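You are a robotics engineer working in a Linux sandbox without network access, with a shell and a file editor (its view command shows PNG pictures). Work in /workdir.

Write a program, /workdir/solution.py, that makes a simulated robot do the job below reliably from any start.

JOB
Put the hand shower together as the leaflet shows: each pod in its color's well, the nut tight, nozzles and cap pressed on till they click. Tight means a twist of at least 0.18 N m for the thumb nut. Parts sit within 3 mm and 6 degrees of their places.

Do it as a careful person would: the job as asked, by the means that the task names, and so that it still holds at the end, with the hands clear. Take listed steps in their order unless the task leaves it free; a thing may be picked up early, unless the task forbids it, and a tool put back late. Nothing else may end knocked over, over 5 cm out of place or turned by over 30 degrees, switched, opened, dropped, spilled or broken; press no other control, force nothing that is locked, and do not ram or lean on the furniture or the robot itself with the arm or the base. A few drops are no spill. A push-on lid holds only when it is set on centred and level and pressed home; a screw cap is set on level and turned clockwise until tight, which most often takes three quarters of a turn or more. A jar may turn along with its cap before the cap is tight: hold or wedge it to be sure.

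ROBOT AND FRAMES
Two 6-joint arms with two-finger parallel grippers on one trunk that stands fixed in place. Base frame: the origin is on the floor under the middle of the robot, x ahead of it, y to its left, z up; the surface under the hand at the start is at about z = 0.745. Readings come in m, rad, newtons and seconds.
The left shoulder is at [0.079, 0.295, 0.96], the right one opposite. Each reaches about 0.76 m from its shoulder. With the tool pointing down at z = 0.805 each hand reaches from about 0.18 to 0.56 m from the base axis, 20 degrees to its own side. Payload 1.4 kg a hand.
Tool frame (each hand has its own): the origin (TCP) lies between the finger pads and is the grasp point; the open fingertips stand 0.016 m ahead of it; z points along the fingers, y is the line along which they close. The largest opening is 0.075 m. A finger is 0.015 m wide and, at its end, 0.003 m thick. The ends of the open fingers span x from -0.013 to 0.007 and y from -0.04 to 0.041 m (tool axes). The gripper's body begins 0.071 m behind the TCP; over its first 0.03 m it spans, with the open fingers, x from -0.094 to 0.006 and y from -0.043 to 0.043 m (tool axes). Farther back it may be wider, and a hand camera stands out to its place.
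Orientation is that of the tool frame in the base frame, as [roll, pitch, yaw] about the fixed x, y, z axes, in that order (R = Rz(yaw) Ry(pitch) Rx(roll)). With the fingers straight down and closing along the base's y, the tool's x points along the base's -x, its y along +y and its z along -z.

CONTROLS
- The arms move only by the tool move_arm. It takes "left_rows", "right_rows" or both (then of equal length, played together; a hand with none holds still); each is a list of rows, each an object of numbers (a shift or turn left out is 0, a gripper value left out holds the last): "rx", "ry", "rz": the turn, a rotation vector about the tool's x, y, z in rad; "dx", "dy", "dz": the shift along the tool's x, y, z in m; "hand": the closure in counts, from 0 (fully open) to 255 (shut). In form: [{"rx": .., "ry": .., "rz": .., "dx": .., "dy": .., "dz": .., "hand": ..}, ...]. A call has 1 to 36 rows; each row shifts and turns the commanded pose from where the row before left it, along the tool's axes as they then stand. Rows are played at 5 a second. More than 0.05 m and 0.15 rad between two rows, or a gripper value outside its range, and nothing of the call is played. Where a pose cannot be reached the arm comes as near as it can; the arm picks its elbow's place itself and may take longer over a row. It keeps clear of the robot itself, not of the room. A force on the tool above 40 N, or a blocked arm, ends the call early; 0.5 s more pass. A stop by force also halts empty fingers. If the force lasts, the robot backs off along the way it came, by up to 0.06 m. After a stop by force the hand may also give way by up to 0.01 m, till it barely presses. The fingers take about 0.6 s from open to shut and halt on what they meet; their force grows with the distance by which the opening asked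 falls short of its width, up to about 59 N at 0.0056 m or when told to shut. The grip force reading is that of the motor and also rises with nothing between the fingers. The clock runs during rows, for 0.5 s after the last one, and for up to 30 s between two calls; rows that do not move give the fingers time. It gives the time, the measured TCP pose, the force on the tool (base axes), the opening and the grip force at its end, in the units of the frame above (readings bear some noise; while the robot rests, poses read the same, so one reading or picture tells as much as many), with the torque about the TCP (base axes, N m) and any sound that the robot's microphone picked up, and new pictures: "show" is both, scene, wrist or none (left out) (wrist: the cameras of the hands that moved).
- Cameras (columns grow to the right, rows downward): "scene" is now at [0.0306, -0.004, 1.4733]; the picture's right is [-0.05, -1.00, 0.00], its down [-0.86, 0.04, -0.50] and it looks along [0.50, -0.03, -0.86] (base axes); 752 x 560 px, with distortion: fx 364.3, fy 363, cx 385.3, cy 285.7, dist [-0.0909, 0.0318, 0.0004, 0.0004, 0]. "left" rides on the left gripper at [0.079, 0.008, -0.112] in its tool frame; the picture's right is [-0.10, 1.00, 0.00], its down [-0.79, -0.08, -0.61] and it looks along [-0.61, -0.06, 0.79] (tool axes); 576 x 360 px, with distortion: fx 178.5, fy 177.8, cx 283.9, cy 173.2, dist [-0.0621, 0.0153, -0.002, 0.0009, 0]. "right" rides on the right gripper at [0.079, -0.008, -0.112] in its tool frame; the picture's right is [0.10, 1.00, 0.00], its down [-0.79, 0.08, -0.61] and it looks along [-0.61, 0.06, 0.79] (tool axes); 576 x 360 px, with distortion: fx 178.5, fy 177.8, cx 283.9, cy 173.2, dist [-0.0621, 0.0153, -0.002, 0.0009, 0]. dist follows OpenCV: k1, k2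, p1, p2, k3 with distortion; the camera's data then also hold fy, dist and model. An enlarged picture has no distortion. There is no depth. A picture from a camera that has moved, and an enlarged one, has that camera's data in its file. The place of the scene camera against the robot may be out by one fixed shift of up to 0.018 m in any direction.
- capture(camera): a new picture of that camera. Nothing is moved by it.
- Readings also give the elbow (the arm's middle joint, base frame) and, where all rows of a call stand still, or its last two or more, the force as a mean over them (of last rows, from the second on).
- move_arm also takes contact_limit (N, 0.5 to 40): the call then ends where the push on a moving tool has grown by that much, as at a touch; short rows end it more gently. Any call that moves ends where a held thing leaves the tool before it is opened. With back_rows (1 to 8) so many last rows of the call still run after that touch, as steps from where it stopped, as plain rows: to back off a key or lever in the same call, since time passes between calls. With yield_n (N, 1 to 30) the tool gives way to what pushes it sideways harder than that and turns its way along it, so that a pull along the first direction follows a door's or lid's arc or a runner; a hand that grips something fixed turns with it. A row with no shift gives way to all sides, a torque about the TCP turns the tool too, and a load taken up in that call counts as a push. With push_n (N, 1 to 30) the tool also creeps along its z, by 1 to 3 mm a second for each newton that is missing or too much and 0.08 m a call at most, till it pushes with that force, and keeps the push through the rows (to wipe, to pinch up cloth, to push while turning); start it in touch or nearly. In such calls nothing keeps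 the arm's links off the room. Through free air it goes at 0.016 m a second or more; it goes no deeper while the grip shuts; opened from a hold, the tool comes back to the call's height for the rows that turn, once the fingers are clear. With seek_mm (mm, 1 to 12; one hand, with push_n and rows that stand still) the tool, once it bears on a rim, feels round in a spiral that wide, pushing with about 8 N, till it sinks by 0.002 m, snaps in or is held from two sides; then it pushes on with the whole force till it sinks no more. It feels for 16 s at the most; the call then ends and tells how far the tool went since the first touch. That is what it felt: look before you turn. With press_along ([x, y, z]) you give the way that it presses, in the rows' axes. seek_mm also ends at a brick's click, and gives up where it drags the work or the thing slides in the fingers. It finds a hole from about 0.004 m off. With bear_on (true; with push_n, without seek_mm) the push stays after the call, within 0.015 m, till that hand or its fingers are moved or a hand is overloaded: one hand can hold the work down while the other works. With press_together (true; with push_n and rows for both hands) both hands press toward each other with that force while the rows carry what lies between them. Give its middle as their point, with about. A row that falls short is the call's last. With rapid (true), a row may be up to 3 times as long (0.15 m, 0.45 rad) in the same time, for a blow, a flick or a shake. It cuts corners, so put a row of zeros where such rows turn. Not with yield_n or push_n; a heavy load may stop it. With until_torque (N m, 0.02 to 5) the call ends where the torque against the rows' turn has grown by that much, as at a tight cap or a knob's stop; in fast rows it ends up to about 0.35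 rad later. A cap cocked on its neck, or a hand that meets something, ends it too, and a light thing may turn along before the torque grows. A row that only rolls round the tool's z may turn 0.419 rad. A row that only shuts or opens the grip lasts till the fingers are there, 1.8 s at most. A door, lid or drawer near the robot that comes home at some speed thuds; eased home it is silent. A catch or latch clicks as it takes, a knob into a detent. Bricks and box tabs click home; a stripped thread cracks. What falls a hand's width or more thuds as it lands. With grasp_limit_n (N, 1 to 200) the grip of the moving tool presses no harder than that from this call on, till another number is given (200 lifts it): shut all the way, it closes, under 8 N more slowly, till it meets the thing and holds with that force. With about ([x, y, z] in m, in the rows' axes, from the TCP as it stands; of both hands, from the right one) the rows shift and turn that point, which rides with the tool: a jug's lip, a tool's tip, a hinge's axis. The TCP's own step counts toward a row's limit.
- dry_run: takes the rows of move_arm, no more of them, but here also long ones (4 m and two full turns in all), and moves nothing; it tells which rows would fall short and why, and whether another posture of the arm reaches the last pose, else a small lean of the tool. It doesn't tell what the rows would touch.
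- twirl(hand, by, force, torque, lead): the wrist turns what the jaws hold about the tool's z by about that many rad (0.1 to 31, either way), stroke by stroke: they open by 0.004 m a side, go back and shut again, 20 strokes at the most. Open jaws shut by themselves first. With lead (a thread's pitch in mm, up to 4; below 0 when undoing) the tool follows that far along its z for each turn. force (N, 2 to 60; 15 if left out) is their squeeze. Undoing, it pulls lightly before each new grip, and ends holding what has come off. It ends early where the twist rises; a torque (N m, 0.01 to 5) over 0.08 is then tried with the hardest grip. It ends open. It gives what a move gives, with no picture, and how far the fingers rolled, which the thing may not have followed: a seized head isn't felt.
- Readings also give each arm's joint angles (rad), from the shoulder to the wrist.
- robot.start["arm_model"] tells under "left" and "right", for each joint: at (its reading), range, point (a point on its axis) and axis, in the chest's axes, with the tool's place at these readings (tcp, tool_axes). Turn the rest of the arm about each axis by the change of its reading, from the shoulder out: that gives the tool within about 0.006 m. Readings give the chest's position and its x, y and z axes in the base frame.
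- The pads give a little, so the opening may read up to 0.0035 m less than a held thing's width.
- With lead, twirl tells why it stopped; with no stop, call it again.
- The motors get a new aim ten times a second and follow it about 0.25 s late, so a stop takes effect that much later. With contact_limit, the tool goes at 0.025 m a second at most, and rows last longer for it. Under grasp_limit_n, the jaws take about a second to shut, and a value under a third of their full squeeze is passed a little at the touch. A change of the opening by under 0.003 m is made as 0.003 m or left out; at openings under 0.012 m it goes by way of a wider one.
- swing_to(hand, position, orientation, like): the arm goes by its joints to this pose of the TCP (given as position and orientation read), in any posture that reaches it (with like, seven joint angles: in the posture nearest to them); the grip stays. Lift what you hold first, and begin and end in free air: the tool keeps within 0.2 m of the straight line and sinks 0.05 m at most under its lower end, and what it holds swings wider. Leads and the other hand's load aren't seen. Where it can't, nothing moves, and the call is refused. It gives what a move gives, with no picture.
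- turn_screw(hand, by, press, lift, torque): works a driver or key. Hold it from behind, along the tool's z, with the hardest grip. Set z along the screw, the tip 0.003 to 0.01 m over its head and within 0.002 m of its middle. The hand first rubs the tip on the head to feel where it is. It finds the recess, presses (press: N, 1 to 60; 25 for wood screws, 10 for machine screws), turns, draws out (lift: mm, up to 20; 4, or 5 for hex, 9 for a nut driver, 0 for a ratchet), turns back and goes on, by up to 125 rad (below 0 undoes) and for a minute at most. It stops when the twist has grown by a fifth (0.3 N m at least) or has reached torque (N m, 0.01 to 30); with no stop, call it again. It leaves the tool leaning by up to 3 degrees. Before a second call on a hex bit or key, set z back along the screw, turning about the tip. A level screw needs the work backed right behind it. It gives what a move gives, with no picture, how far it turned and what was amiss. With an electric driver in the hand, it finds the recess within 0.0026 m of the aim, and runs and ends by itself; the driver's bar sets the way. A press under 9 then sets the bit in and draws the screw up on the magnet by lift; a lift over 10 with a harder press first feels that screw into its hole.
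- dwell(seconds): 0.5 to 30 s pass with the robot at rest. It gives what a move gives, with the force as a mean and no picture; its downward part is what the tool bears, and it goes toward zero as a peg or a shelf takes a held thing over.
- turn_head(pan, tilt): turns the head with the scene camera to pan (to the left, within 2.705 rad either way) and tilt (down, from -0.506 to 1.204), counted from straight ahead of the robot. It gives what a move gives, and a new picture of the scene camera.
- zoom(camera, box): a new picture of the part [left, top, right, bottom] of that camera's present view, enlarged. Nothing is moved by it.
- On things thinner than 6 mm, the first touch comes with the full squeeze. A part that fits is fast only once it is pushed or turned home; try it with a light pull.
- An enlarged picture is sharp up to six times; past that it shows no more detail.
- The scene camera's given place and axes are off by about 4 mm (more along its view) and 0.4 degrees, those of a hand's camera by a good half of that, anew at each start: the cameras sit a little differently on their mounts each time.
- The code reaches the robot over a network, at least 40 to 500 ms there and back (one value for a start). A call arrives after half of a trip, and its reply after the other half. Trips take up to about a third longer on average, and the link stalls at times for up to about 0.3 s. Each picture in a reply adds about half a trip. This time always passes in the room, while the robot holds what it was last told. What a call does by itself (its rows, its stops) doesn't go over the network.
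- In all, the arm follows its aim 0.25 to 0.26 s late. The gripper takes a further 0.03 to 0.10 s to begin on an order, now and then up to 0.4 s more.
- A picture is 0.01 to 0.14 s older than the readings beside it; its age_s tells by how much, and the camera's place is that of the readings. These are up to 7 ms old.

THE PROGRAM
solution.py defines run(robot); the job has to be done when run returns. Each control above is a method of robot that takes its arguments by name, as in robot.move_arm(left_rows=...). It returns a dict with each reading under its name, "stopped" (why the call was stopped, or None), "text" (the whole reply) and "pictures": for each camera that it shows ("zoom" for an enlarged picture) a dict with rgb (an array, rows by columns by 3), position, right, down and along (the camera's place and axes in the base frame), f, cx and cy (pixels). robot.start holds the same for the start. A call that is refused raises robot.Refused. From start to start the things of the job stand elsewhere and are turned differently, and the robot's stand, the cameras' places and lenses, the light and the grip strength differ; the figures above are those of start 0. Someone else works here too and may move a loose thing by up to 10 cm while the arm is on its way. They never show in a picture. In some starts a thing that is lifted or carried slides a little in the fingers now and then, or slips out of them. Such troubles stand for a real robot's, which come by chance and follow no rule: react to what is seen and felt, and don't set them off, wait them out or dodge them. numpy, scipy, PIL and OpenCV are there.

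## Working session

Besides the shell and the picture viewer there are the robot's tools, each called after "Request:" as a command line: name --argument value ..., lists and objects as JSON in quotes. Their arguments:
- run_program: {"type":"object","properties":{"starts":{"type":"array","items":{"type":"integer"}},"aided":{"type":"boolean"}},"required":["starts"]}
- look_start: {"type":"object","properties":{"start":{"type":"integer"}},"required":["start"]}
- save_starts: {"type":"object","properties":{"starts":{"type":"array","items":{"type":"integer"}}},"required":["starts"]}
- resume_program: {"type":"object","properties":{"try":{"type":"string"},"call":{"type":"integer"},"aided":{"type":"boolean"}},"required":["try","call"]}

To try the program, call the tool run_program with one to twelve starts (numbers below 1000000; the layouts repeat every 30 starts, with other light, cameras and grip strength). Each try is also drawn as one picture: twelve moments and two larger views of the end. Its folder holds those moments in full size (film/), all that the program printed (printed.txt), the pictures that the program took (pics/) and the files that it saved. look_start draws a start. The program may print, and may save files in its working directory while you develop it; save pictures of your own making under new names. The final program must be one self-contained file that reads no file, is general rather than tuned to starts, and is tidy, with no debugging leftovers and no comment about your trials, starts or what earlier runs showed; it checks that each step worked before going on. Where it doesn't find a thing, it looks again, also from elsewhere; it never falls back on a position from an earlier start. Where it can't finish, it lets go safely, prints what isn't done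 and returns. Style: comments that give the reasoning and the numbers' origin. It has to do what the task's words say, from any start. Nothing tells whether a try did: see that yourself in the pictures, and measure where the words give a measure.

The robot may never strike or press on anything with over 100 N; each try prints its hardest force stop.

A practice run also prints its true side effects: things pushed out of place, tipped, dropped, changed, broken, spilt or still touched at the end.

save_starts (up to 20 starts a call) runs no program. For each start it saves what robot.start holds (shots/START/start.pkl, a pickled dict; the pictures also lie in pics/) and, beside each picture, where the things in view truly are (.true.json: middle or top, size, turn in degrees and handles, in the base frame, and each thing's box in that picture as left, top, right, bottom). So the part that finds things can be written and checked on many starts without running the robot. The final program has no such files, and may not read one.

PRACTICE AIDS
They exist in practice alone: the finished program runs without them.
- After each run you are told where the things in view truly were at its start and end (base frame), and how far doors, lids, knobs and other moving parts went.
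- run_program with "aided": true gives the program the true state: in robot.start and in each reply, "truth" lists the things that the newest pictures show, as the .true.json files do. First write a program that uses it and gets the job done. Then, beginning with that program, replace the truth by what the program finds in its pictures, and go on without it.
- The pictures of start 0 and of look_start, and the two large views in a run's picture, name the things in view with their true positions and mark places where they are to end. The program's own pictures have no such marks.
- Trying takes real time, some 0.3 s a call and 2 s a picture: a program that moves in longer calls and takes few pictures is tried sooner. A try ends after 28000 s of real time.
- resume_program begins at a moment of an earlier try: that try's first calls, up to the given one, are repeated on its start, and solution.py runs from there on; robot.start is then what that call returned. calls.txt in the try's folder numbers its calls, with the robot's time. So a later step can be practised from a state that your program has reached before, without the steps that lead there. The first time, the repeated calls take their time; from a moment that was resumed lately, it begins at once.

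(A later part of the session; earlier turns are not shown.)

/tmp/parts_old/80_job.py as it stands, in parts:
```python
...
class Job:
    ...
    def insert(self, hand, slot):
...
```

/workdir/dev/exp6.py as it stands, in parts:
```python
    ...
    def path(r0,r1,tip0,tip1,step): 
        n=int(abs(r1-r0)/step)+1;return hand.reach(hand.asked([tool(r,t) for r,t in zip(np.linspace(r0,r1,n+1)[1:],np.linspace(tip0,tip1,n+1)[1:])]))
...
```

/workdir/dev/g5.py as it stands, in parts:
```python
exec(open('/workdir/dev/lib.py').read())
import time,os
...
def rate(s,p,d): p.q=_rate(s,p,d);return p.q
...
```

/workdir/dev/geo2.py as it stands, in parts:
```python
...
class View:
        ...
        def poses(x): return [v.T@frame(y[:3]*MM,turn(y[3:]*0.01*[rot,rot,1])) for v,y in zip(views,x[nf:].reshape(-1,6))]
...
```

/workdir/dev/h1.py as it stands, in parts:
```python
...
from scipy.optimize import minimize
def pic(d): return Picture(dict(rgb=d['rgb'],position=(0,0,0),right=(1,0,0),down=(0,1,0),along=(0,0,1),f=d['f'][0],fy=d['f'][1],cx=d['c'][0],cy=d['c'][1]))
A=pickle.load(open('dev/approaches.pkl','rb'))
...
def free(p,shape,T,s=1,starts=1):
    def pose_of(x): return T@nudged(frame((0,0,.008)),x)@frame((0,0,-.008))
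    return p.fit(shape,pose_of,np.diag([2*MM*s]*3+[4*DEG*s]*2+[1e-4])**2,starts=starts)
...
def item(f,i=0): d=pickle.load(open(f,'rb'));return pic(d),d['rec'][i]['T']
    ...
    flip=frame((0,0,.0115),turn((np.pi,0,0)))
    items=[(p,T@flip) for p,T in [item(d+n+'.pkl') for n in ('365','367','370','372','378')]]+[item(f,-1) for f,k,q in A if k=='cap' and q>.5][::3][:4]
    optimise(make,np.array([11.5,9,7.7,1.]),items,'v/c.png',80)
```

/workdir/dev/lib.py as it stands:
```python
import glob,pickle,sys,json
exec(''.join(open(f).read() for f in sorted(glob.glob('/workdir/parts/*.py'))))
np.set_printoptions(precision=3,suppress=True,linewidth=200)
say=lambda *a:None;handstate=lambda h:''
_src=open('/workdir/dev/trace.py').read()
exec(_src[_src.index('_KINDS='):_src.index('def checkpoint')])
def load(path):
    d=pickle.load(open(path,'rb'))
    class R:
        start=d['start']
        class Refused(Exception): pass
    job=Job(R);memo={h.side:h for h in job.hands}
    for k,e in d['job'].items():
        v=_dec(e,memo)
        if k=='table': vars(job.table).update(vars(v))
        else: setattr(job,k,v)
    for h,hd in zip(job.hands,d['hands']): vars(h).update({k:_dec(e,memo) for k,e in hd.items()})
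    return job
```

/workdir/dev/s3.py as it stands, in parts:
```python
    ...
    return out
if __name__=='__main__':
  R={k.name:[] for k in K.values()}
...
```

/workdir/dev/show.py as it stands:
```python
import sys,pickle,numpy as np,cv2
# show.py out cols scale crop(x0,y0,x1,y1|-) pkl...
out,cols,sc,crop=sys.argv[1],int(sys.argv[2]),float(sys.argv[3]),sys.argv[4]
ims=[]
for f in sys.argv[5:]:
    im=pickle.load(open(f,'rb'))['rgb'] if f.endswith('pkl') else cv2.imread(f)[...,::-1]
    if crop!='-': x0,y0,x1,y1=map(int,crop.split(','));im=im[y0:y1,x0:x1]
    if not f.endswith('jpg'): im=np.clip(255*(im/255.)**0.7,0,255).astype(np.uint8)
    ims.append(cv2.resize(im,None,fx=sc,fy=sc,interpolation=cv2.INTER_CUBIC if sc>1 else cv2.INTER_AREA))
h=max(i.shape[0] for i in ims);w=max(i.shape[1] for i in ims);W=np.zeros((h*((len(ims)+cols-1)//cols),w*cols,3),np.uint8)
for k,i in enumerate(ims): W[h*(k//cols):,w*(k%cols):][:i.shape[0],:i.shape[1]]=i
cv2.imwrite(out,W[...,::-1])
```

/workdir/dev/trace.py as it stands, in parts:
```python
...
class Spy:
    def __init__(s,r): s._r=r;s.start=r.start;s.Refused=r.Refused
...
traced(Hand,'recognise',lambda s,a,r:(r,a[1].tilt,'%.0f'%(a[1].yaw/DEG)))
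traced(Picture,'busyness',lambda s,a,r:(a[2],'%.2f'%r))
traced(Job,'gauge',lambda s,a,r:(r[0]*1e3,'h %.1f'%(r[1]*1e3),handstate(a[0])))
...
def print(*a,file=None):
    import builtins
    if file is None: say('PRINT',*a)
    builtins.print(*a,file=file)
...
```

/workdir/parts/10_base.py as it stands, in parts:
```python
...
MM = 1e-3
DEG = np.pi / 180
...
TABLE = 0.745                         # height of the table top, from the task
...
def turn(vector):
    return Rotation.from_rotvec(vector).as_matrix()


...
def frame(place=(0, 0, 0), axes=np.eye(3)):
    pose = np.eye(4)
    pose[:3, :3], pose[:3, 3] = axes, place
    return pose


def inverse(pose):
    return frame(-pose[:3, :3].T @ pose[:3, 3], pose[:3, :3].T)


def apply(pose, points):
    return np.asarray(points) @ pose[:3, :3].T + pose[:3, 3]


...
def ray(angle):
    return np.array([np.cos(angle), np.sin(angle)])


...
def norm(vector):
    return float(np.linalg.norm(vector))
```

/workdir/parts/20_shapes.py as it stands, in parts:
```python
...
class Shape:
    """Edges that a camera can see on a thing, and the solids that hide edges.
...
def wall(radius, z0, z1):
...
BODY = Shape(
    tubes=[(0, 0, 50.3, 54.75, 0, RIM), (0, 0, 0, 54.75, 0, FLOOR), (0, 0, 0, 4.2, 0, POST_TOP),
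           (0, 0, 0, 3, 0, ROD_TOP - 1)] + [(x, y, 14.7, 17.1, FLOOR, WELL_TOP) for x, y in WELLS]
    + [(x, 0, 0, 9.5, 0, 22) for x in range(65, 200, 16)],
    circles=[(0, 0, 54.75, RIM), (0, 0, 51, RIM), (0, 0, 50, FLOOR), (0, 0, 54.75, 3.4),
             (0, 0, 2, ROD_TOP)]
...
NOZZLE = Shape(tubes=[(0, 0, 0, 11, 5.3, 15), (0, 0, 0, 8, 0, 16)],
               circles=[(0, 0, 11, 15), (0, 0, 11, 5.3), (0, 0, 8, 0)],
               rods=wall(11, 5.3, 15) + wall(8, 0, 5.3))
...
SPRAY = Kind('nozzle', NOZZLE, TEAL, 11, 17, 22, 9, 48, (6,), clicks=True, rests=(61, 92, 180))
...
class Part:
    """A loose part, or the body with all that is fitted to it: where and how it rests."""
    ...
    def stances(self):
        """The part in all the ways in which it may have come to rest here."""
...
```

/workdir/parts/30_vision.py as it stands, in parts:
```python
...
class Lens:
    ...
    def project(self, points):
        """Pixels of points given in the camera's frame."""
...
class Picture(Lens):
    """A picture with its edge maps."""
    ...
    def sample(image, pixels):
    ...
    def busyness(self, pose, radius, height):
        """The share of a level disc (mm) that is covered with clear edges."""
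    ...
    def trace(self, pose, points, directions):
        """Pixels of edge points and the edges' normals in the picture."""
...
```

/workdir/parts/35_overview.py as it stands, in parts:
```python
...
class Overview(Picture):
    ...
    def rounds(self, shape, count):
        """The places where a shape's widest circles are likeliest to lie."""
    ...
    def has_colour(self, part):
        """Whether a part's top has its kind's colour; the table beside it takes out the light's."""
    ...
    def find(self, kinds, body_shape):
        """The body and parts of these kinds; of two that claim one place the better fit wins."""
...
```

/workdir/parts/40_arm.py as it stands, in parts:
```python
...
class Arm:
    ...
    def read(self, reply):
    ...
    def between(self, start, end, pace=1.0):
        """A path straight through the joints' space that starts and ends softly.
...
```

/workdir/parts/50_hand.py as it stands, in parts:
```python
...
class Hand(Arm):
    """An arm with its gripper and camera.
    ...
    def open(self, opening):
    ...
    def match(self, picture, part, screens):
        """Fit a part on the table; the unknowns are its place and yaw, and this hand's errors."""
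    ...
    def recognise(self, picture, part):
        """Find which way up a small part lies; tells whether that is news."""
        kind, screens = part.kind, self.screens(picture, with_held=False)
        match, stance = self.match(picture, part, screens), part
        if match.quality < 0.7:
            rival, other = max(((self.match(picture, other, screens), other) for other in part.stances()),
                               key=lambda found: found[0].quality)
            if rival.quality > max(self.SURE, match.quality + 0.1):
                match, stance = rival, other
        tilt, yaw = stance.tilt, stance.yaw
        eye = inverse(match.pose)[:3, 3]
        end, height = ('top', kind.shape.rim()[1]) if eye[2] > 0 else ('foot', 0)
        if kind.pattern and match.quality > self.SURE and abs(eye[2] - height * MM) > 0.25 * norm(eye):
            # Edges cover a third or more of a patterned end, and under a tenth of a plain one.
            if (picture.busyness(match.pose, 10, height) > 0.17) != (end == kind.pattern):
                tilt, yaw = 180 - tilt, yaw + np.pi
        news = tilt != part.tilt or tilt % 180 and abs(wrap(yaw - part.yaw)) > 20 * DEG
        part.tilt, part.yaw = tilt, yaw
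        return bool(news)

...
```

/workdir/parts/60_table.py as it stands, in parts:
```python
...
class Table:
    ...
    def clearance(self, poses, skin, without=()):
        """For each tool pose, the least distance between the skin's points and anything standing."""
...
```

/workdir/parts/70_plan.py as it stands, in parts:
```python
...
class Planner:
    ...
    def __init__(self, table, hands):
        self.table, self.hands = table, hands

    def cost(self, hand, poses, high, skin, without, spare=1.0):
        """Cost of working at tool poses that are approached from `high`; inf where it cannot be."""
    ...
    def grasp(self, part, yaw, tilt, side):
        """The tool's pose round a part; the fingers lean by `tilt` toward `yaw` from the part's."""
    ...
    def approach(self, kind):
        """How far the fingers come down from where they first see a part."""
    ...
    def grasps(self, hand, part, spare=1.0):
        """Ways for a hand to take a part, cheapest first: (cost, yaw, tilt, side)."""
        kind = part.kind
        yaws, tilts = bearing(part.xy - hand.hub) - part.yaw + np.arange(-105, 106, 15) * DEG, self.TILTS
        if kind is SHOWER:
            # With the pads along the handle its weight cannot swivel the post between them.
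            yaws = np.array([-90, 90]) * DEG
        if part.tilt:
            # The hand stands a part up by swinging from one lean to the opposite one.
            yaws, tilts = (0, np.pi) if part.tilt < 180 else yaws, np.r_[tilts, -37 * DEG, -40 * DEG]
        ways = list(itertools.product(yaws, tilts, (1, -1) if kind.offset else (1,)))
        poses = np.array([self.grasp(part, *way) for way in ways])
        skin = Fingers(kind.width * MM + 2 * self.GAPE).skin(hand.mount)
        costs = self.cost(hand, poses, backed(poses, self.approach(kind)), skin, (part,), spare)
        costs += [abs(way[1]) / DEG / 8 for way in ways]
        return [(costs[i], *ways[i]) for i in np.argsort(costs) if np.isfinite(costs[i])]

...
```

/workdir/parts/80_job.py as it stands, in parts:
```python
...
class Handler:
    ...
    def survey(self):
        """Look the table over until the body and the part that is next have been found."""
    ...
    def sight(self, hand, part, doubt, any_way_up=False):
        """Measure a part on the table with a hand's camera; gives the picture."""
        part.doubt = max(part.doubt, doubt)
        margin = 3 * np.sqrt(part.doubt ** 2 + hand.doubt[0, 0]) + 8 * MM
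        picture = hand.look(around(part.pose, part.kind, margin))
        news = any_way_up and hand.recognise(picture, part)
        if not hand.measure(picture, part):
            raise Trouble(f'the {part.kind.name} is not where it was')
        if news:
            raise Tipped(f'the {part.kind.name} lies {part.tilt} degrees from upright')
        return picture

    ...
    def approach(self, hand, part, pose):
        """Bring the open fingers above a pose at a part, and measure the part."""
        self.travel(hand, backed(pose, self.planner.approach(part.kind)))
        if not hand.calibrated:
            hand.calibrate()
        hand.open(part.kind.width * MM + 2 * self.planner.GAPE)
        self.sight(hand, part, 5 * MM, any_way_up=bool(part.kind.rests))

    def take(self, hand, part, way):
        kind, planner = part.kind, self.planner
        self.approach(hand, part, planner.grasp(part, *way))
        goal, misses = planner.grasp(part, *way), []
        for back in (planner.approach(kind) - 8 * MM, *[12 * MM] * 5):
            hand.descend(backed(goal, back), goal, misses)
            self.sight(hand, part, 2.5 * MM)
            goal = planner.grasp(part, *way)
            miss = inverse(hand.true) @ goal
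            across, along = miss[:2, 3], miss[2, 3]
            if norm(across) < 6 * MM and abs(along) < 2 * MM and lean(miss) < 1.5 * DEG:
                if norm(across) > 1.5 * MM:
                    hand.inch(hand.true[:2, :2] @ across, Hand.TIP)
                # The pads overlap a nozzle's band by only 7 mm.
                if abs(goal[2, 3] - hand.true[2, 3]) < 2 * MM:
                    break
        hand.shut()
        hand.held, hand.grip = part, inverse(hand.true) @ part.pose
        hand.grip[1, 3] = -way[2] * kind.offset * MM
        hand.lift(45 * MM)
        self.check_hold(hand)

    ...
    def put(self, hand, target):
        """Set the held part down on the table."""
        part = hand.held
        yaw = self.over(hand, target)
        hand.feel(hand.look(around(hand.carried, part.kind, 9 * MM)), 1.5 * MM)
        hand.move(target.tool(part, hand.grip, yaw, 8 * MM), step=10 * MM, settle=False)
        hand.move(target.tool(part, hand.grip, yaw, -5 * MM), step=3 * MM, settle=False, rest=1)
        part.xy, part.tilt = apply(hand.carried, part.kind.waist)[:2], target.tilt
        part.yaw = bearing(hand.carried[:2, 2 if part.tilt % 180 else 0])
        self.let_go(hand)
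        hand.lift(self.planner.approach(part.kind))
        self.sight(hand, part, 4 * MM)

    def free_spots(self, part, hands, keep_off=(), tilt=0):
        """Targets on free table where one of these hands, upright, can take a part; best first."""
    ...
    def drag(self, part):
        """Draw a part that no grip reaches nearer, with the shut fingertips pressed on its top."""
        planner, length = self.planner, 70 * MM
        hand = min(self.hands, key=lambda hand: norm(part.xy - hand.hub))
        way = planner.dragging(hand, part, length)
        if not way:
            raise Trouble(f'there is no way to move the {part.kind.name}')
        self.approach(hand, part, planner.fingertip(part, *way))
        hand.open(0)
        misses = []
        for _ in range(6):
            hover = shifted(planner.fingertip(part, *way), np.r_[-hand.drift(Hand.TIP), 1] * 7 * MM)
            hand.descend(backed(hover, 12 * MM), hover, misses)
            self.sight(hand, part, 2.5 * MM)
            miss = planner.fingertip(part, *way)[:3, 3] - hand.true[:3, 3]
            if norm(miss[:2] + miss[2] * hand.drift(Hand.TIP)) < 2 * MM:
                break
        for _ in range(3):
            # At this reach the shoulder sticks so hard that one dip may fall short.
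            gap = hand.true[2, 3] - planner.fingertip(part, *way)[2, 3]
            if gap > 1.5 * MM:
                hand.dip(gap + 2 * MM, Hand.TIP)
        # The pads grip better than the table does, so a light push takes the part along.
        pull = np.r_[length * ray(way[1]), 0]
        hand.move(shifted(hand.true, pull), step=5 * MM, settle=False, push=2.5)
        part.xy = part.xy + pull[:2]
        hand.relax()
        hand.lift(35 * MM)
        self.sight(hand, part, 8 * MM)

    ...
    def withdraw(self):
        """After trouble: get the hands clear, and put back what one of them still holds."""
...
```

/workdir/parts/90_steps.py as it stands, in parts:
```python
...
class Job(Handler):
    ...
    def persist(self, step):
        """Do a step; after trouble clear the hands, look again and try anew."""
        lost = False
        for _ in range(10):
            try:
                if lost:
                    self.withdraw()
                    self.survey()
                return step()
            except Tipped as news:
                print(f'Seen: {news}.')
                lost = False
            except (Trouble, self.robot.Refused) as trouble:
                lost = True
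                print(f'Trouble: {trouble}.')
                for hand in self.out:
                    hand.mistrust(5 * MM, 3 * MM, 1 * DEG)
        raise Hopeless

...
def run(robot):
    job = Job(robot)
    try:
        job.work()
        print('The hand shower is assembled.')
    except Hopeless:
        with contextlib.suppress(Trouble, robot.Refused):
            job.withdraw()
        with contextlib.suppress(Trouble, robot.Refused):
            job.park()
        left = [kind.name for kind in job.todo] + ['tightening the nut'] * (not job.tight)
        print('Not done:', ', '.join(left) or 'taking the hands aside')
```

View /workdir/v/n.png

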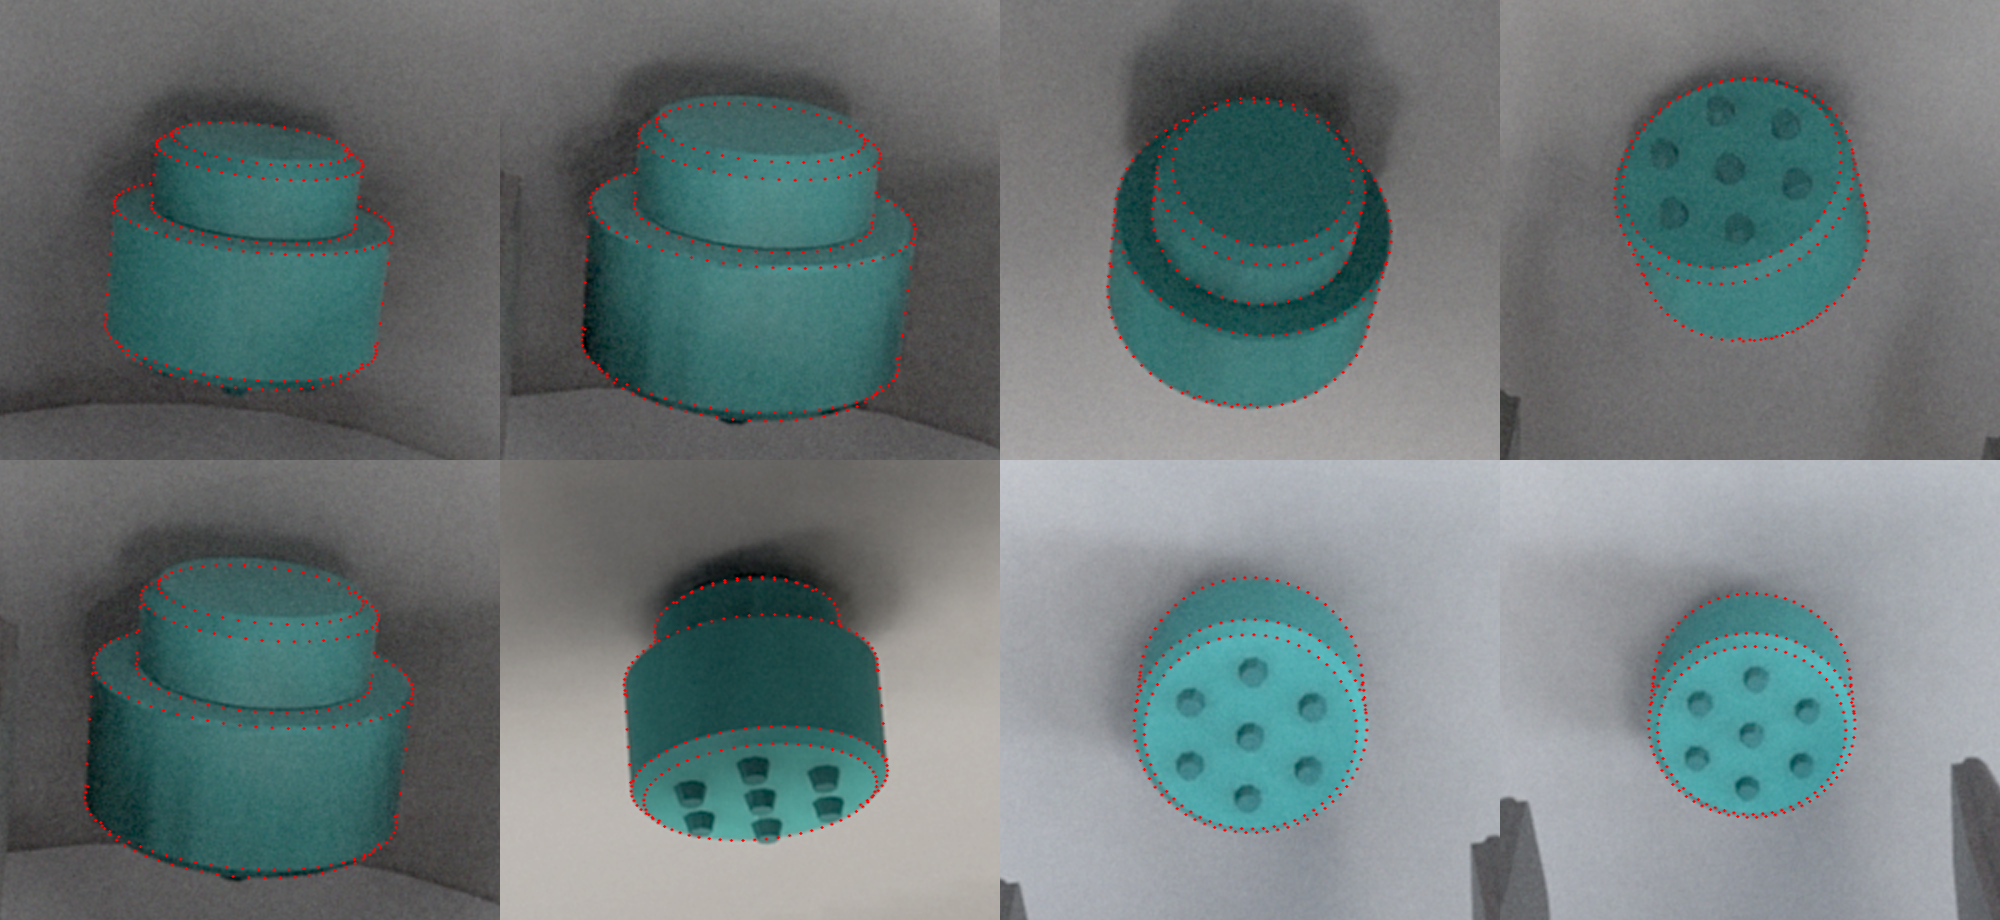

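View /workdir/v/c.png

```text
The path /workdir/v/c.png does not exist. Please provide a valid path.
```

```bash
cd /workdir && ./py - <<'E'
import pickle
d=pickle.load(open('runs/026_start42/fit/365.pkl','rb'))
for t in d['truth']: print({k:v for k,v in t.items() if k in('name','centre','size','tilt')})
t=pickle.load(open('runs/025_start42/survey.pkl','rb'))['truth']
for t in t: print({k:v for k,v in t.items() if k in('name','centre','size','tilt')})
E
sed -i "s/\[::3\]\[:4\]/[:3]/" dev/h1.py; ./py dev/h1.py c
```

```text
{'name': 'hand shower body', 'centre': [0.412, -0.105, 0.783], 'size': [0.259, 0.11, 0.076], 'tilt': 0}
{'name': 'white filter pod', 'centre': [0.513, 0.399, 0.758], 'size': [0.028, 0.028, 0.026], 'tilt': 180}
{'name': 'black filter pod', 'centre': [0.48, 0.398, 0.758], 'size': [0.028, 0.028, 0.026], 'tilt': 0}
{'name': 'orange filter pod', 'centre': [0.469, 0.154, 0.758], 'size': [0.028, 0.028, 0.026], 'tilt': 180}
{'name': 'spacer ring', 'centre': [0.569, 0.222, 0.754], 'size': [0.109, 0.109, 0.019], 'tilt': 0}
{'name': 'spreader plate', 'centre': [0.411, 0.464, 0.754], 'size': [0.086, 0.086, 0.017], 'tilt': 0}
{'name': 'rotor', 'centre': [0.421, 0.294, 0.752], 'size': [0.046, 0.046, 0.014], 'tilt': 0}
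{'name': 'face plate', 'centre': [0.623, -0.37, 0.76], 'size': [0.11, 0.11, 0.03], 'tilt': 0}
{'name': 'spray nozzle', 'centre': [0.422, 0.092, 0.754], 'size': [0.022, 0.022, 0.017], 'tilt': 0}
{'name': 'spray nozzle', 'centre': [0.492, -0.304, 0.756], 'size': [0.022, 0.022, 0.017], 'tilt': 93}
{'name': 'spray nozzle', 'centre': [0.49, -0.142, 0.754], 'size': [0.022, 0.022, 0.017], 'tilt': 180}
{'name': 'spray nozzle', 'centre': [0.406, 0.218, 0.754], 'size': [0.022, 0.022, 0.017], 'tilt': 0}
{'name': 'thumb nut', 'centre': [0.528, -0.194, 0.754], 'size': [0.027, 0.027, 0.018], 'tilt': 0}
{'name': 'center cap', 'centre': [0.544, -0.362, 0.752], 'size': [0.025, 0.025, 0.015], 'tilt': 180}
{'name': 'glass shade', 'centre': [0.645, -0.585, 0.775], 'size': [0.155, 0.134, 0.06], 'tilt': 0}
{'name': 'glass shade', 'centre': [0.47, -0.645, 0.775], 'size': [0.155, 0.134, 0.06], 'tilt': 0}
{'name': 'hand shower body', 'centre': [0.412, -0.105, 0.783], 'size': [0.259, 0.11, 0.076], 'tilt': 0}
{'name': 'white filter pod', 'centre': [0.513, 0.399, 0.758], 'size': [0.028, 0.028, 0.026], 'tilt': 180}
{'name': 'black filter pod', 'centre': [0.48, 0.398, 0.758], 'size': [0.028, 0.028, 0.026], 'tilt': 0}
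{'name': 'orange filter pod', 'centre': [0.635, 0.105, 0.758], 'size': [0.028, 0.028, 0.026], 'tilt': 180}
{'name': 'spacer ring', 'centre': [0.569, 0.222, 0.754], 'size': [0.109, 0.109, 0.019], 'tilt': 0}
{'name': 'spreader plate', 'centre': [0.411, 0.464, 0.754], 'size': [0.086, 0.086, 0.017], 'tilt': 0}
{'name': 'rotor', 'centre': [0.421, 0.294, 0.752], 'size': [0.046, 0.046, 0.014], 'tilt': 0}
{'name': 'face plate', 'centre': [0.623, -0.37, 0.76], 'size': [0.11, 0.11, 0.03], 'tilt': 0}
{'name': 'spray nozzle', 'centre': [0.422, 0.092, 0.754], 'size': [0.022, 0.022, 0.017], 'tilt': 0}
{'name': 'spray nozzle', 'centre': [0.574, -0.301, 0.756], 'size': [0.022, 0.022, 0.017], 'tilt': 61}
{'name': 'spray nozzle', 'centre': [0.741, -0.045, 0.754], 'size': [0.022, 0.022, 0.017], 'tilt': 0}
{'name': 'spray nozzle', 'centre': [0.406, 0.218, 0.754], 'size': [0.022, 0.022, 0.017], 'tilt': 0}
{'name': 'thumb nut', 'centre': [0.528, -0.194, 0.754], 'size': [0.027, 0.027, 0.018], 'tilt': 0}
{'name': 'center cap', 'centre': [0.544, -0.362, 0.752], 'size': [0.025, 0.025, 0.015], 'tilt': 180}
{'name': 'glass shade', 'centre': [0.47, -0.645, 0.775], 'size': [0.155, 0.134, 0.06], 'tilt': 0}
[11.376  9.596  7.795  0.815] -0.6667049865760472
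[11.37   9.594  7.859  0.879] -0.6679810041473362
[np.float64(0.7), np.float64(0.58), np.float64(0.58), np.float64(0.56), np.float64(0.7), np.float64(0.63), np.float64(0.81), np.float64(0.78)]
```

View /workdir/v/c.png

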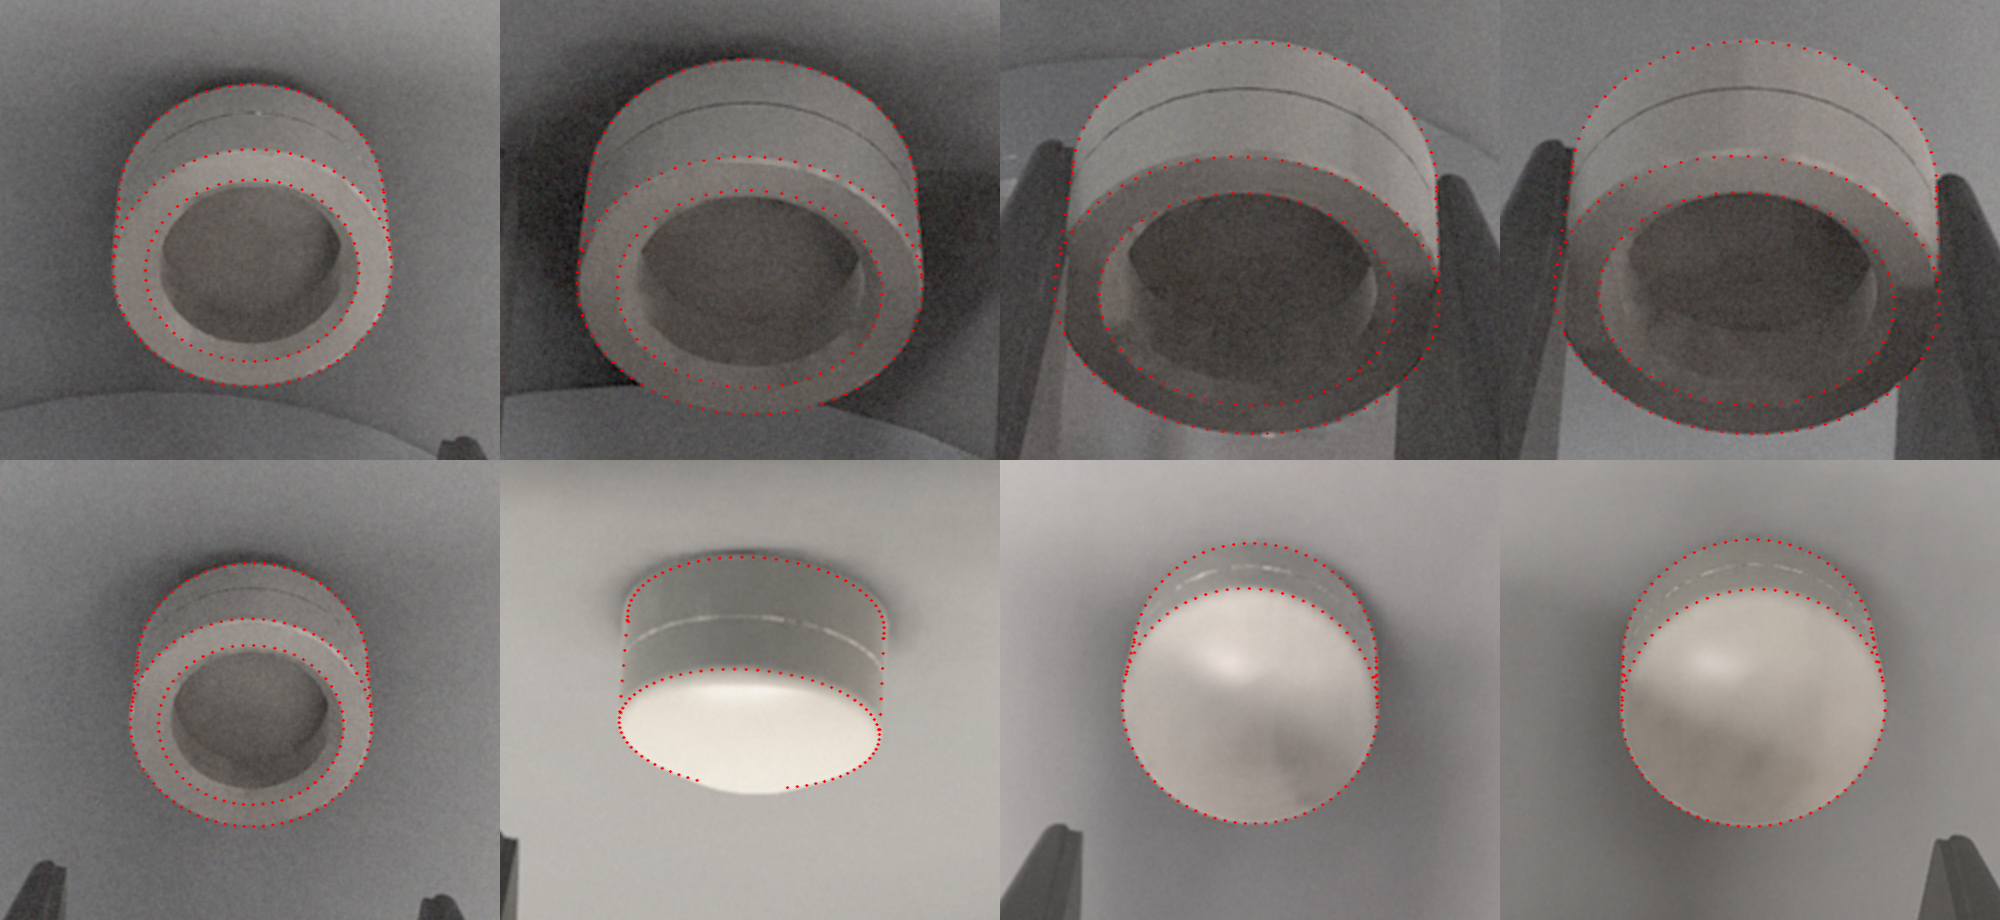

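```bash
cd /workdir && cp -r parts old/parts_c9 && cat > /tmp/e.py <<'E'
import sys,os;sys.path.insert(0,'/workdir/dev');from ed import *
B,S,V,O,A,H,T,P,J,X=sorted(os.listdir('parts'))
between(S,"NOZZLE = Shape(","\n\n@dataclass(frozen=True)",'''NOZZLE = Shape(tubes=[(0, 0, 0, 11, 5.7, 15.6), (0, 0, 0, 8, 0.9, 15.6), (0, 0, 0, 7, 0, 16.6),
                      (0, 0, 0, 10, 5.7, 16.6)],
               circles=[(0, 0, 11, 15.6), (0, 0, 11, 5.7), (0, 0, 10, 16.6), (0, 0, 8, 5.7),
                        (0, 0, 7, 0)],
               rods=wall(11, 5.7, 15.6) + wall(8, 0.9, 5.7))
CAP = Shape(tubes=[(0, 0, 0, 12.5, 0, 11.5), (0, 0, 0, 7, 0, 14.5)],
            circles=[(0, 0, 12.5, 11.5), (0, 0, 12.5, 0), (0, 0, 9.6, 0)], rods=wall(12.5, 0, 11.5))
''')
between(V,"    def busyness(","    def trace(",'''    def busyness(self, pose, height):
        """The share of the spokes on a small part's end (mm) that cross a sharp edge."""
        spokes = np.array([[(*radius * ray(angle), height) for radius in np.arange(6.5, 10, 0.2)]
                           for angle in np.arange(72) * 5 * DEG]) * MM
        pixels = self.project(apply(pose, spokes))
        slopes = np.dstack([self.sample(slope, pixels) for slope in self.slopes])
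        shading = np.dstack([self.sample(cv2.GaussianBlur(slope, (0, 0), 4), pixels) for slope in self.slopes])
        sharp = np.linalg.norm(slopes, axis=2) - np.linalg.norm(shading, axis=2)
        return np.mean(sharp.max(1) > FAC * self.faint)

''')
E
./py /tmp/e.py; sed -n '/^NOZZLE/,/^class Kind/p' parts/20_shapes.py; cat > dev/h2.py <<'E'
exec(open('/workdir/dev/h1.py').read().split("d='runs/026")[0])
import collections
R=collections.defaultdict(list)
def row(p,T,z):
    global FAC
    e=inverse(T)[:3,3];o=[]
    for FAC in (0.8,1.2,1.6): o.append(round(float(p.busyness(T,z)),2))
    return (*o,round(float((e[2]-z*MM)/norm(e)),2),round(p.faint,1))
for f,k,q in A:
    if q>0.4 and ('pod' in k or k=='cap'):
        p,T=item(f,-1);R[k].append(row(p,T,26 if 'pod' in k else 11.5))
for k,v in R.items(): print(k,len(v),sorted(v,reverse=k=='cap')[:8])
d='runs/026_start42/fit/'
for n in '012 030 093 095 106'.split():
    p,T=item(d+n+'.pkl')
    if inverse(T)[2,3]<0: T=T@frame((0,0,.026),turn((np.pi,0,0)))
    print(n,row(p,T,26))
for n in '365 367 370 378'.split():
    p,T=item(d+n+'.pkl');T=free(p,CAP,T,starts=3).pose;print(n,row(p,T,11.5))
E
./py dev/h2.py
```

```text
NOZZLE = Shape(tubes=[(0, 0, 0, 11, 5.7, 15.6), (0, 0, 0, 8, 0.9, 15.6), (0, 0, 0, 7, 0, 16.6),
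                      (0, 0, 0, 10, 5.7, 16.6)],
               circles=[(0, 0, 11, 15.6), (0, 0, 11, 5.7), (0, 0, 10, 16.6), (0, 0, 8, 5.7),
                        (0, 0, 7, 0)],
               rods=wall(11, 5.7, 15.6) + wall(8, 0.9, 5.7))
CAP = Shape(tubes=[(0, 0, 0, 12.5, 0, 11.5), (0, 0, 0, 7, 0, 14.5)],
            circles=[(0, 0, 12.5, 11.5), (0, 0, 12.5, 0), (0, 0, 9.6, 0)], rods=wall(12.5, 0, 11.5))


@dataclass(frozen=True)
class Kind:
orange pod 13 [(0.92, 0.92, 0.86, 0.76, 1.6), (0.93, 0.92, 0.89, 0.78, 1.5), (0.94, 0.94, 0.89, 0.77, 2.3), (0.96, 0.94, 0.94, 0.27, 1.8), (0.97, 0.94, 0.94, 0.76, 1.6), (0.97, 0.94, 0.94, 0.78, 2.0), (0.97, 0.96, 0.93, 0.77, 1.6), (0.97, 0.96, 0.94, 0.77, 1.5)]
black pod 13 [(0.93, 0.93, 0.88, 0.71, 1.6), (0.94, 0.93, 0.92, 0.76, 1.7), (0.94, 0.93, 0.93, 0.76, 1.6), (0.96, 0.96, 0.94, 0.76, 1.5), (0.96, 0.96, 0.96, 0.77, 1.5), (0.97, 0.97, 0.97, 0.29, 1.5), (0.99, 0.96, 0.94, 0.77, 1.5), (0.99, 0.97, 0.96, 0.33, 1.6)]
cap 7 [(0.32, 0.07, 0.0, 0.84, 2.3), (0.31, 0.08, 0.01, 0.84, 1.5), (0.25, 0.14, 0.08, 0.38, 1.5), (0.25, 0.07, 0.0, 0.85, 1.7), (0.24, 0.01, 0.0, 0.69, 2.6), (0.22, 0.17, 0.15, 0.41, 1.5), (0.22, 0.01, 0.0, 0.85, 2.5)]
white pod 16 [(0.9, 0.86, 0.86, 0.77, 1.9), (0.94, 0.9, 0.88, 0.77, 2.1), (0.94, 0.93, 0.92, 0.2, 1.6), (0.94, 0.94, 0.94, 0.16, 1.6), (0.94, 0.94, 0.94, 0.19, 1.6), (0.94, 0.94, 0.94, 0.22, 1.5), (0.96, 0.94, 0.93, 0.77, 2.5), (0.96, 0.94, 0.94, 0.3, 1.5)]
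012 (0.04, 0.0, 0.0, 0.77, 1.5)
030 (0.01, 0.0, 0.0, 0.77, 1.5)
093 (0.29, 0.19, 0.11, 0.38, 1.5)
095 (0.32, 0.32, 0.32, 0.24, 1.5)
106 (0.22, 0.19, 0.14, 0.39, 1.5)
365 (1.0, 1.0, 1.0, 0.79, 2.7)
367 (1.0, 0.96, 0.76, 0.68, 2.9)
370 (0.9, 0.74, 0.62, 0.68, 2.7)
378 (1.0, 1.0, 1.0, 0.8, 2.6)
```

```bash
cd /workdir && cat > /tmp/e.py <<'E'
import sys,os;sys.path.insert(0,'/workdir/dev');from ed import *
B,S,V,O,A,H,T,P,J,X=sorted(os.listdir('parts'))
sub(V,"FAC * self.faint","1.2 * self.faint")
sub(H,'''            # Edges cover a third or more of a patterned end, and under a tenth of a plain one.
            if (picture.busyness(match.pose, 10, height) > 0.17) != (end == kind.pattern):''','''            # Three quarters or more on a patterned end; a third at the most on a plain one.
            if (picture.busyness(match.pose, height) > 0.55) != (end == kind.pattern):''')
E
./py /tmp/e.py; sed -i "s/lambda s,a,r:(a\[2\],'%.2f'%r))/lambda s,a,r:(a[1],'%.2f'%r))/" dev/trace.py; cat dev/g5.py; cat > dev/h3.py <<'E'
exec(open('/workdir/dev/lib.py').read())
def view(f,eye):
    o=object.__new__(Overview);o.eye=eye;cy,cx=(o.FAR_LEFT-eye[:2])/MM
    Picture.__init__(o,dict(rgb=cv2.imread(f)[...,::-1],position=eye,cx=cx,cy=cy,right=(0,-1,0),down=(-1,0,0),along=(0,0,-1),f=(eye[2]-TABLE)/MM));return o
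if __name__=='__main__':
  eye=np.array(pickle.load(open('runs/025_start42/survey.pkl','rb'))['tiles'][0]['position'])
  for n in (142,168,196,229,342):
    o=view('runs/026_start42/fit/view%d.jpg'%n,eye)
    c=o.rounds(NOZZLE,400);dist=np.linalg.norm(c-(0.498,-0.30),axis=1)
    print(n,[(int(i),round(dist[i]*1e3),o.has_colour(Part(SPRAY,c[i])),round(max(o.rate(s,3*MM) for s in Part(SPRAY,c[i]).stances()),2)) for i in np.flatnonzero(dist<0.025)])
    print([(p.xy,p.tilt) for p in o.find([SPRAY]*4,BODY)])
E
./py dev/h3.py; ./py dev/show.py v/a.png 2 3 900,330,1180,520 runs/026_start42/fit/view142.jpg runs/026_start42/fit/view342.jpg
```

```text
exec(open('/workdir/dev/lib.py').read())
import time,os
K={'body':SHOWER,'white':PODS[0],'black':PODS[1],'orange':PODS[2],'spacer':SPACER,'spreader':PLATE,'rotor':WHEEL,'face':FRONT,'nozzle':SPRAY,'nut':THUMB,'cap':COVER}
_rate=Overview.rate
def rate(s,p,d): p.q=_rate(s,p,d);return p.q
Overview.rate=rate
for f in sys.argv[1:]:
    d=pickle.load(open(f+'/survey.pkl','rb'));ov=Overview(d['tiles']);t0=time.time()
    n=int(f.split('start')[1]);truth=d.get('truth') or json.load(open(f'/workdir/shots/{n%30}/pics/000_scene.true.json'))['things']
    F=ov.find(ORDER,BODY);out=[]
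    for p in F:
        c=[(norm(np.array(t['centre'][:2])-(0.0745*ray(t['yaw']*DEG) if p.kind is SHOWER else 0)-p.xy),t['tilt']) for t in truth if any(w in t['name'] and k is p.kind for w,k in K.items())]
        e,tl=min(c) if c else (9,0)
        if e>0.022 or tl or p.tilt or p.q<0.5: out.append('%s q%.2f e%.0f tilt %d/%d'%(p.kind.name,p.q,e*1e3,p.tilt,tl))
    print(f[-11:],len(F),'%.1fs'%(time.time()-t0),out,flush=True)
142 [(8, 2, True, np.float64(0.48))]
[(array([ 0.412, -0.026]), 0), (array([0.428, 0.097]), 0), (array([0.412, 0.223]), 0), (array([ 0.75 , -0.039]), 0), (array([ 0.499, -0.297]), 92)]
168 [(7, 2, True, np.float64(0.49))]
[(array([ 0.412, -0.026]), 0), (array([0.428, 0.097]), 0), (array([0.412, 0.223]), 0), (array([ 0.739, -0.046]), 92), (array([ 0.499, -0.297]), 92)]
196 [(8, 2, True, np.float64(0.49))]
[(array([ 0.412, -0.026]), 0), (array([ 0.721, -0.052]), 0), (array([0.428, 0.097]), 0), (array([0.412, 0.223]), 0), (array([ 0.499, -0.297]), 92)]
229 [(8, 2, True, np.float64(0.49))]
[(array([ 0.412, -0.026]), 0), (array([ 0.72 , -0.052]), 0), (array([0.428, 0.097]), 0), (array([0.412, 0.223]), 0), (array([ 0.499, -0.297]), 92)]
342 [(8, 2, True, np.float64(0.48))]
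[(array([ 0.412, -0.026]), 0), (array([ 0.497, -0.135]), 0), (array([0.428, 0.097]), 0), (array([0.412, 0.223]), 0), (array([ 0.499, -0.297]), 92)]
```

View /workdir/v/a.png

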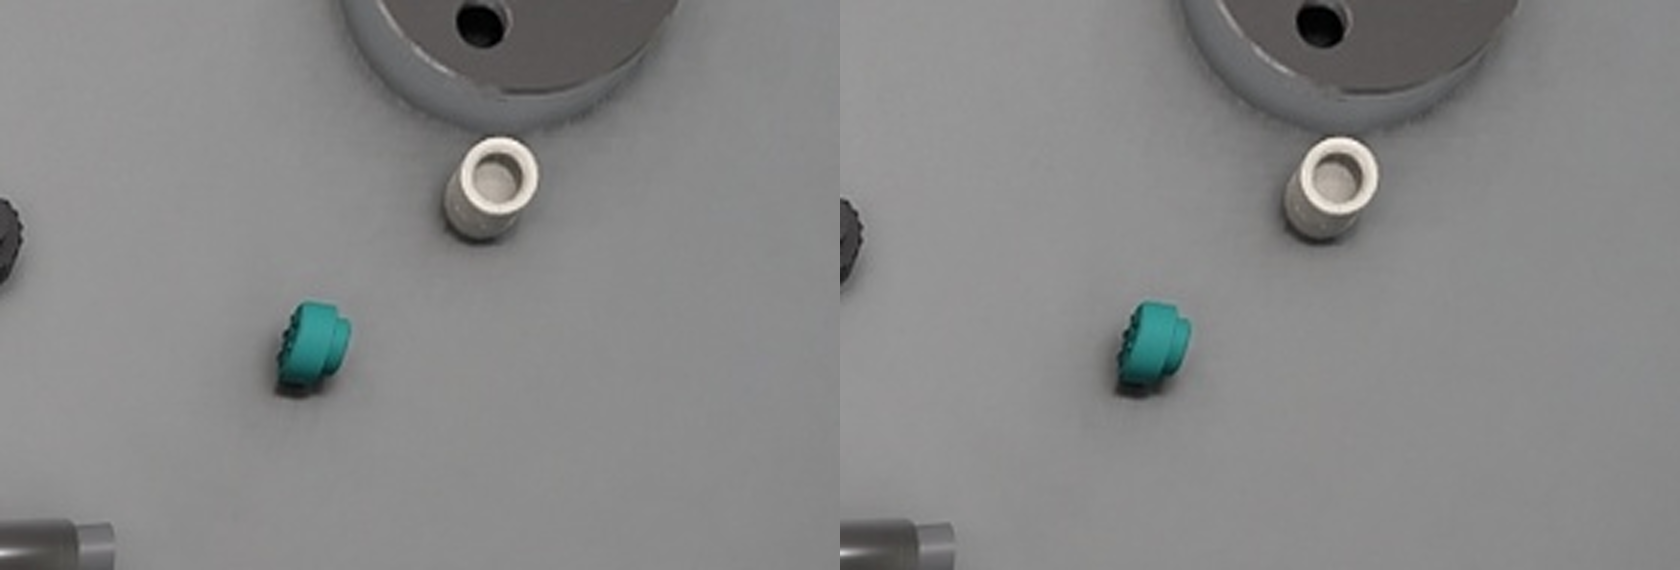

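```bash
cd /workdir && cat > /tmp/e.py <<'E'
import sys,os;sys.path.insert(0,'/workdir/dev');from ed import *
B,S,V,O,A,H,T,P,J,X=sorted(os.listdir('parts'))
sub(P,'''        self.table, self.hands = table, hands
''','''        self.table, self.hands = table, hands
        self.tried = []          # poses in which a hand has gone for a part
''')
sub(P,'''        costs += [abs(way[1]) / DEG / 8 for way in ways]
''','''        sight_line = np.linspace(hand.mount[:3, 3], Hand.PADS[:3, 3], 12)
        for i in np.flatnonzero(np.isfinite(costs)):
            hidden = self.table.clearance(poses[i], sight_line, (part,))[0] < 0
            # If the part is still there, then that way of gripping it has failed.
            failed = sum(norm(pose[:3, 3] - poses[i, :3, 3]) < 0.02 and norm(pose - poses[i]) < 0.5
                         for pose in self.tried)
            costs[i] += abs(ways[i][1]) / DEG / 8 + 3 * hidden + failed
''')
sub(J,'''        self.approach(hand, part, planner.grasp(part, *way))
        goal, misses''','''        planner.tried.append(planner.grasp(part, *way))
        self.approach(hand, part, planner.tried[-1])
        goal, misses''')
sub(J,'''        self.sight(hand, part, 5 * MM, any_way_up=bool(part.kind.rests))''','''        self.sight(hand, part, 5 * MM, any_way_up=True)''')
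sub(J,"news = any_way_up and hand.recognise","news = any_way_up and part.kind.rests and hand.recognise")
sub(J,'''        self.sight(hand, part, 4 * MM)

    def free_spots''','''        self.sight(hand, part, 4 * MM, any_way_up=True)

    def free_spots''')
sub(J,"self.sight(hand, part, 8 * MM)","self.sight(hand, part, 8 * MM, any_way_up=True)")
sub(X,'''            except Tipped as news:
                print(f'Seen: {news}.')
                lost = False
''','''            except Tipped as news:
                print(f'Seen: {news}.')
''')
sub(X,'''                    self.withdraw()
                    self.survey()
''','''                    self.withdraw()
                    self.survey()
                    lost = False
''')
sub(X,"with contextlib.suppress(Trouble, robot.Refused):\n            job.withdraw()","with contextlib.suppress(Trouble, Tipped, robot.Refused):\n            job.withdraw()")
E
./py /tmp/e.py; cat dev/mock.py | head -80; (time ./py dev/mock.py 12 25 0 29 > v/m1.txt 2>&1) & (time TIP=1 ./py dev/mock.py 1 3 > v/m2.txt 2>&1); wait; tail -30 v/m1.txt v/m2.txt
```

```text
import glob,pickle,sys,time,json,os,traceback
exec(''.join(open(f).read() for f in sorted(glob.glob('/workdir/parts/*.py'))))
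np.set_printoptions(precision=0,suppress=True,linewidth=200)
say=lambda *a:None;handstate=lambda h:''
K={'body':SHOWER,'white':PODS[0],'black':PODS[1],'orange':PODS[2],'spacer':SPACER,'spreader':PLATE,'rotor':WHEEL,'face':FRONT,'nozzle':SPRAY,'nut':THUMB,'cap':COVER}
S={}
def send(self,aims,rest=0,hand=None,**o):
    for a in np.atleast_2d(aims):
        q0=self.q;self.q=np.clip(self.q,a-self.PLAY[0],a-self.PLAY[1]);S['rows']+=1
        if S.get('screw'): S['turn']+=abs(self.q[5]-q0[5])
    S['rows']+=rest+4;self.aim=a.copy();(self.pose,),(self.jacobian,)=self.chain.forward(self.q)
    self.twist=0.05+max(0,S['turn']-38)*0.46
    if hand is not None:
        j=S['job'];self.width=0.075*(1-hand/255)
        if hand==255: self.width=min(j.table.loose+[j.table.body],key=lambda p:norm(p.xy-self.true[:2,3])-p.kind.offset*MM).kind.width*MM if not(j.seats and j.seats[-1].kind is THUMB and S['turn']<38.6 and norm(j.table.body.xy-self.true[:2,3])<.02) else .0266
Arm.send=send
Arm.anchor=lambda s:setattr(s,"aim",s.q)
Hand.recognise=lambda *a:False
Hand.look=lambda s,p:S.__setitem__('rows',S['rows']+4);Hand.measure=Hand.feel=lambda *a:True;Hand.inspect=lambda *a:np.zeros(2)
def calibrate(s): s.calibrated=True
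Hand.calibrate=calibrate
def press(s,f): s.clicked=True
Hand.press=press
_follow=Arm.follow
def follow(s,p,settle=True,push=0,**o):
    S['screw']=push>5;_follow(s,p,settle,0,**o);S['screw']=0
Arm.follow=follow
_drag=Handler.drag
def drag(self,part):
    h=min(self.hands,key=lambda h:norm(part.xy-h.hub));w=self.planner.dragging(h,part,.08)
    S['log']+=' DRAG:%s %.3f %s'%(part.kind.name[:3],norm(part.xy-h.hub),w and np.array(w)/DEG);_drag(self,part)
Handler.drag=drag
def survey(self):
    self.park()
    if self.table.body: return
    T=S['truth'];P=[]
    for t in T:
        for w,k in K.items():
            if w in t['name']:
                p=Part(k,t['centre'][:2],t['yaw']*DEG)
                if k is SHOWER: p.xy-=0.0745*ray(p.yaw);self.table.body=p
                else: self.table.loose.append(p)
    self.well_colours=PODS
    f=f"/workdir/runs/019_start{S['n']+60}/survey.pkl"
    if os.path.exists(f):
        ov=Overview(pickle.load(open(f,'rb'))['tiles']);F=ov.find(ORDER,BODY);self.table.inland,self.table.others=ov.ground(F)
        self.table.others[:,:2]+=self.table.body.xy-[p for p in F if p.kind is SHOWER][0].xy
    else: self.table.inland=np.tile((0.95-np.arange(800)*MM-min(t['centre'][0] for t in T)+.04)[:,None],(1,1400))
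Handler.survey=survey
_take=Handler.take
def take(self,hand,part,way):
    S['log']+=' %s:%s%d'%(part.kind.name[:3],hand.side[0],round(way[1]/DEG));_take(self,hand,part,way)
Handler.take=take
_init=Handler.__init__
def init(self,r): _init(self,r);S['job']=self
Handler.__init__=init
def print(*a): S['log']+=' ['+' '.join(map(str,a))+']'
if os.environ.get('TIP'):
    def run(R):
        j=Job(R);j.survey();rng=np.random.default_rng(S['n'])
        for p in [p for p in j.table.loose if p.kind.rests]:
            if min(norm(p.xy-h.hub) for h in j.hands)>0.6: continue
            p.tilt=int(rng.choice(p.kind.rests));p.yaw=rng.uniform(0,6.28);S['log']+='\n   %s %d:'%(p.kind.name,p.tilt)
            try: j.ferry(p,j.hands)
            except Trouble as e: print(e)
    _put=Handler.put
    def put(self,hand,t):
        S['log']+='>%d'%t.tilt;_put(self,hand,t);S['log']+='(%d)'%(180-lean(hand.true)/DEG)
    Handler.put=put
for n in map(int,sys.argv[1:]):
    class R:
        start=pickle.load(open(f'/workdir/shots/{n}/start.pkl','rb'))
        class Refused(Exception): pass
    S.update(n=n,rows=0,turn=0,log='',truth=json.load(open(f'/workdir/shots/{n}/pics/000_scene.true.json'))['things']);t=time.time()
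    try: run(R)
    except Exception: traceback.print_exc()
    sys.stdout.write('%d robot %.0fs cpu %.0fs body %s %s\n'%(n,S['rows']/5,time.time()-t,S['job'].table.body.xy*1e3,S['log']));sys.stdout.flush()
real	1m15.308s
user	1m13.979s
sys	0m0.808s

real	1m28.473s
user	1m27.109s
sys	0m0.580s
tail: option used in invalid context -- 3
```

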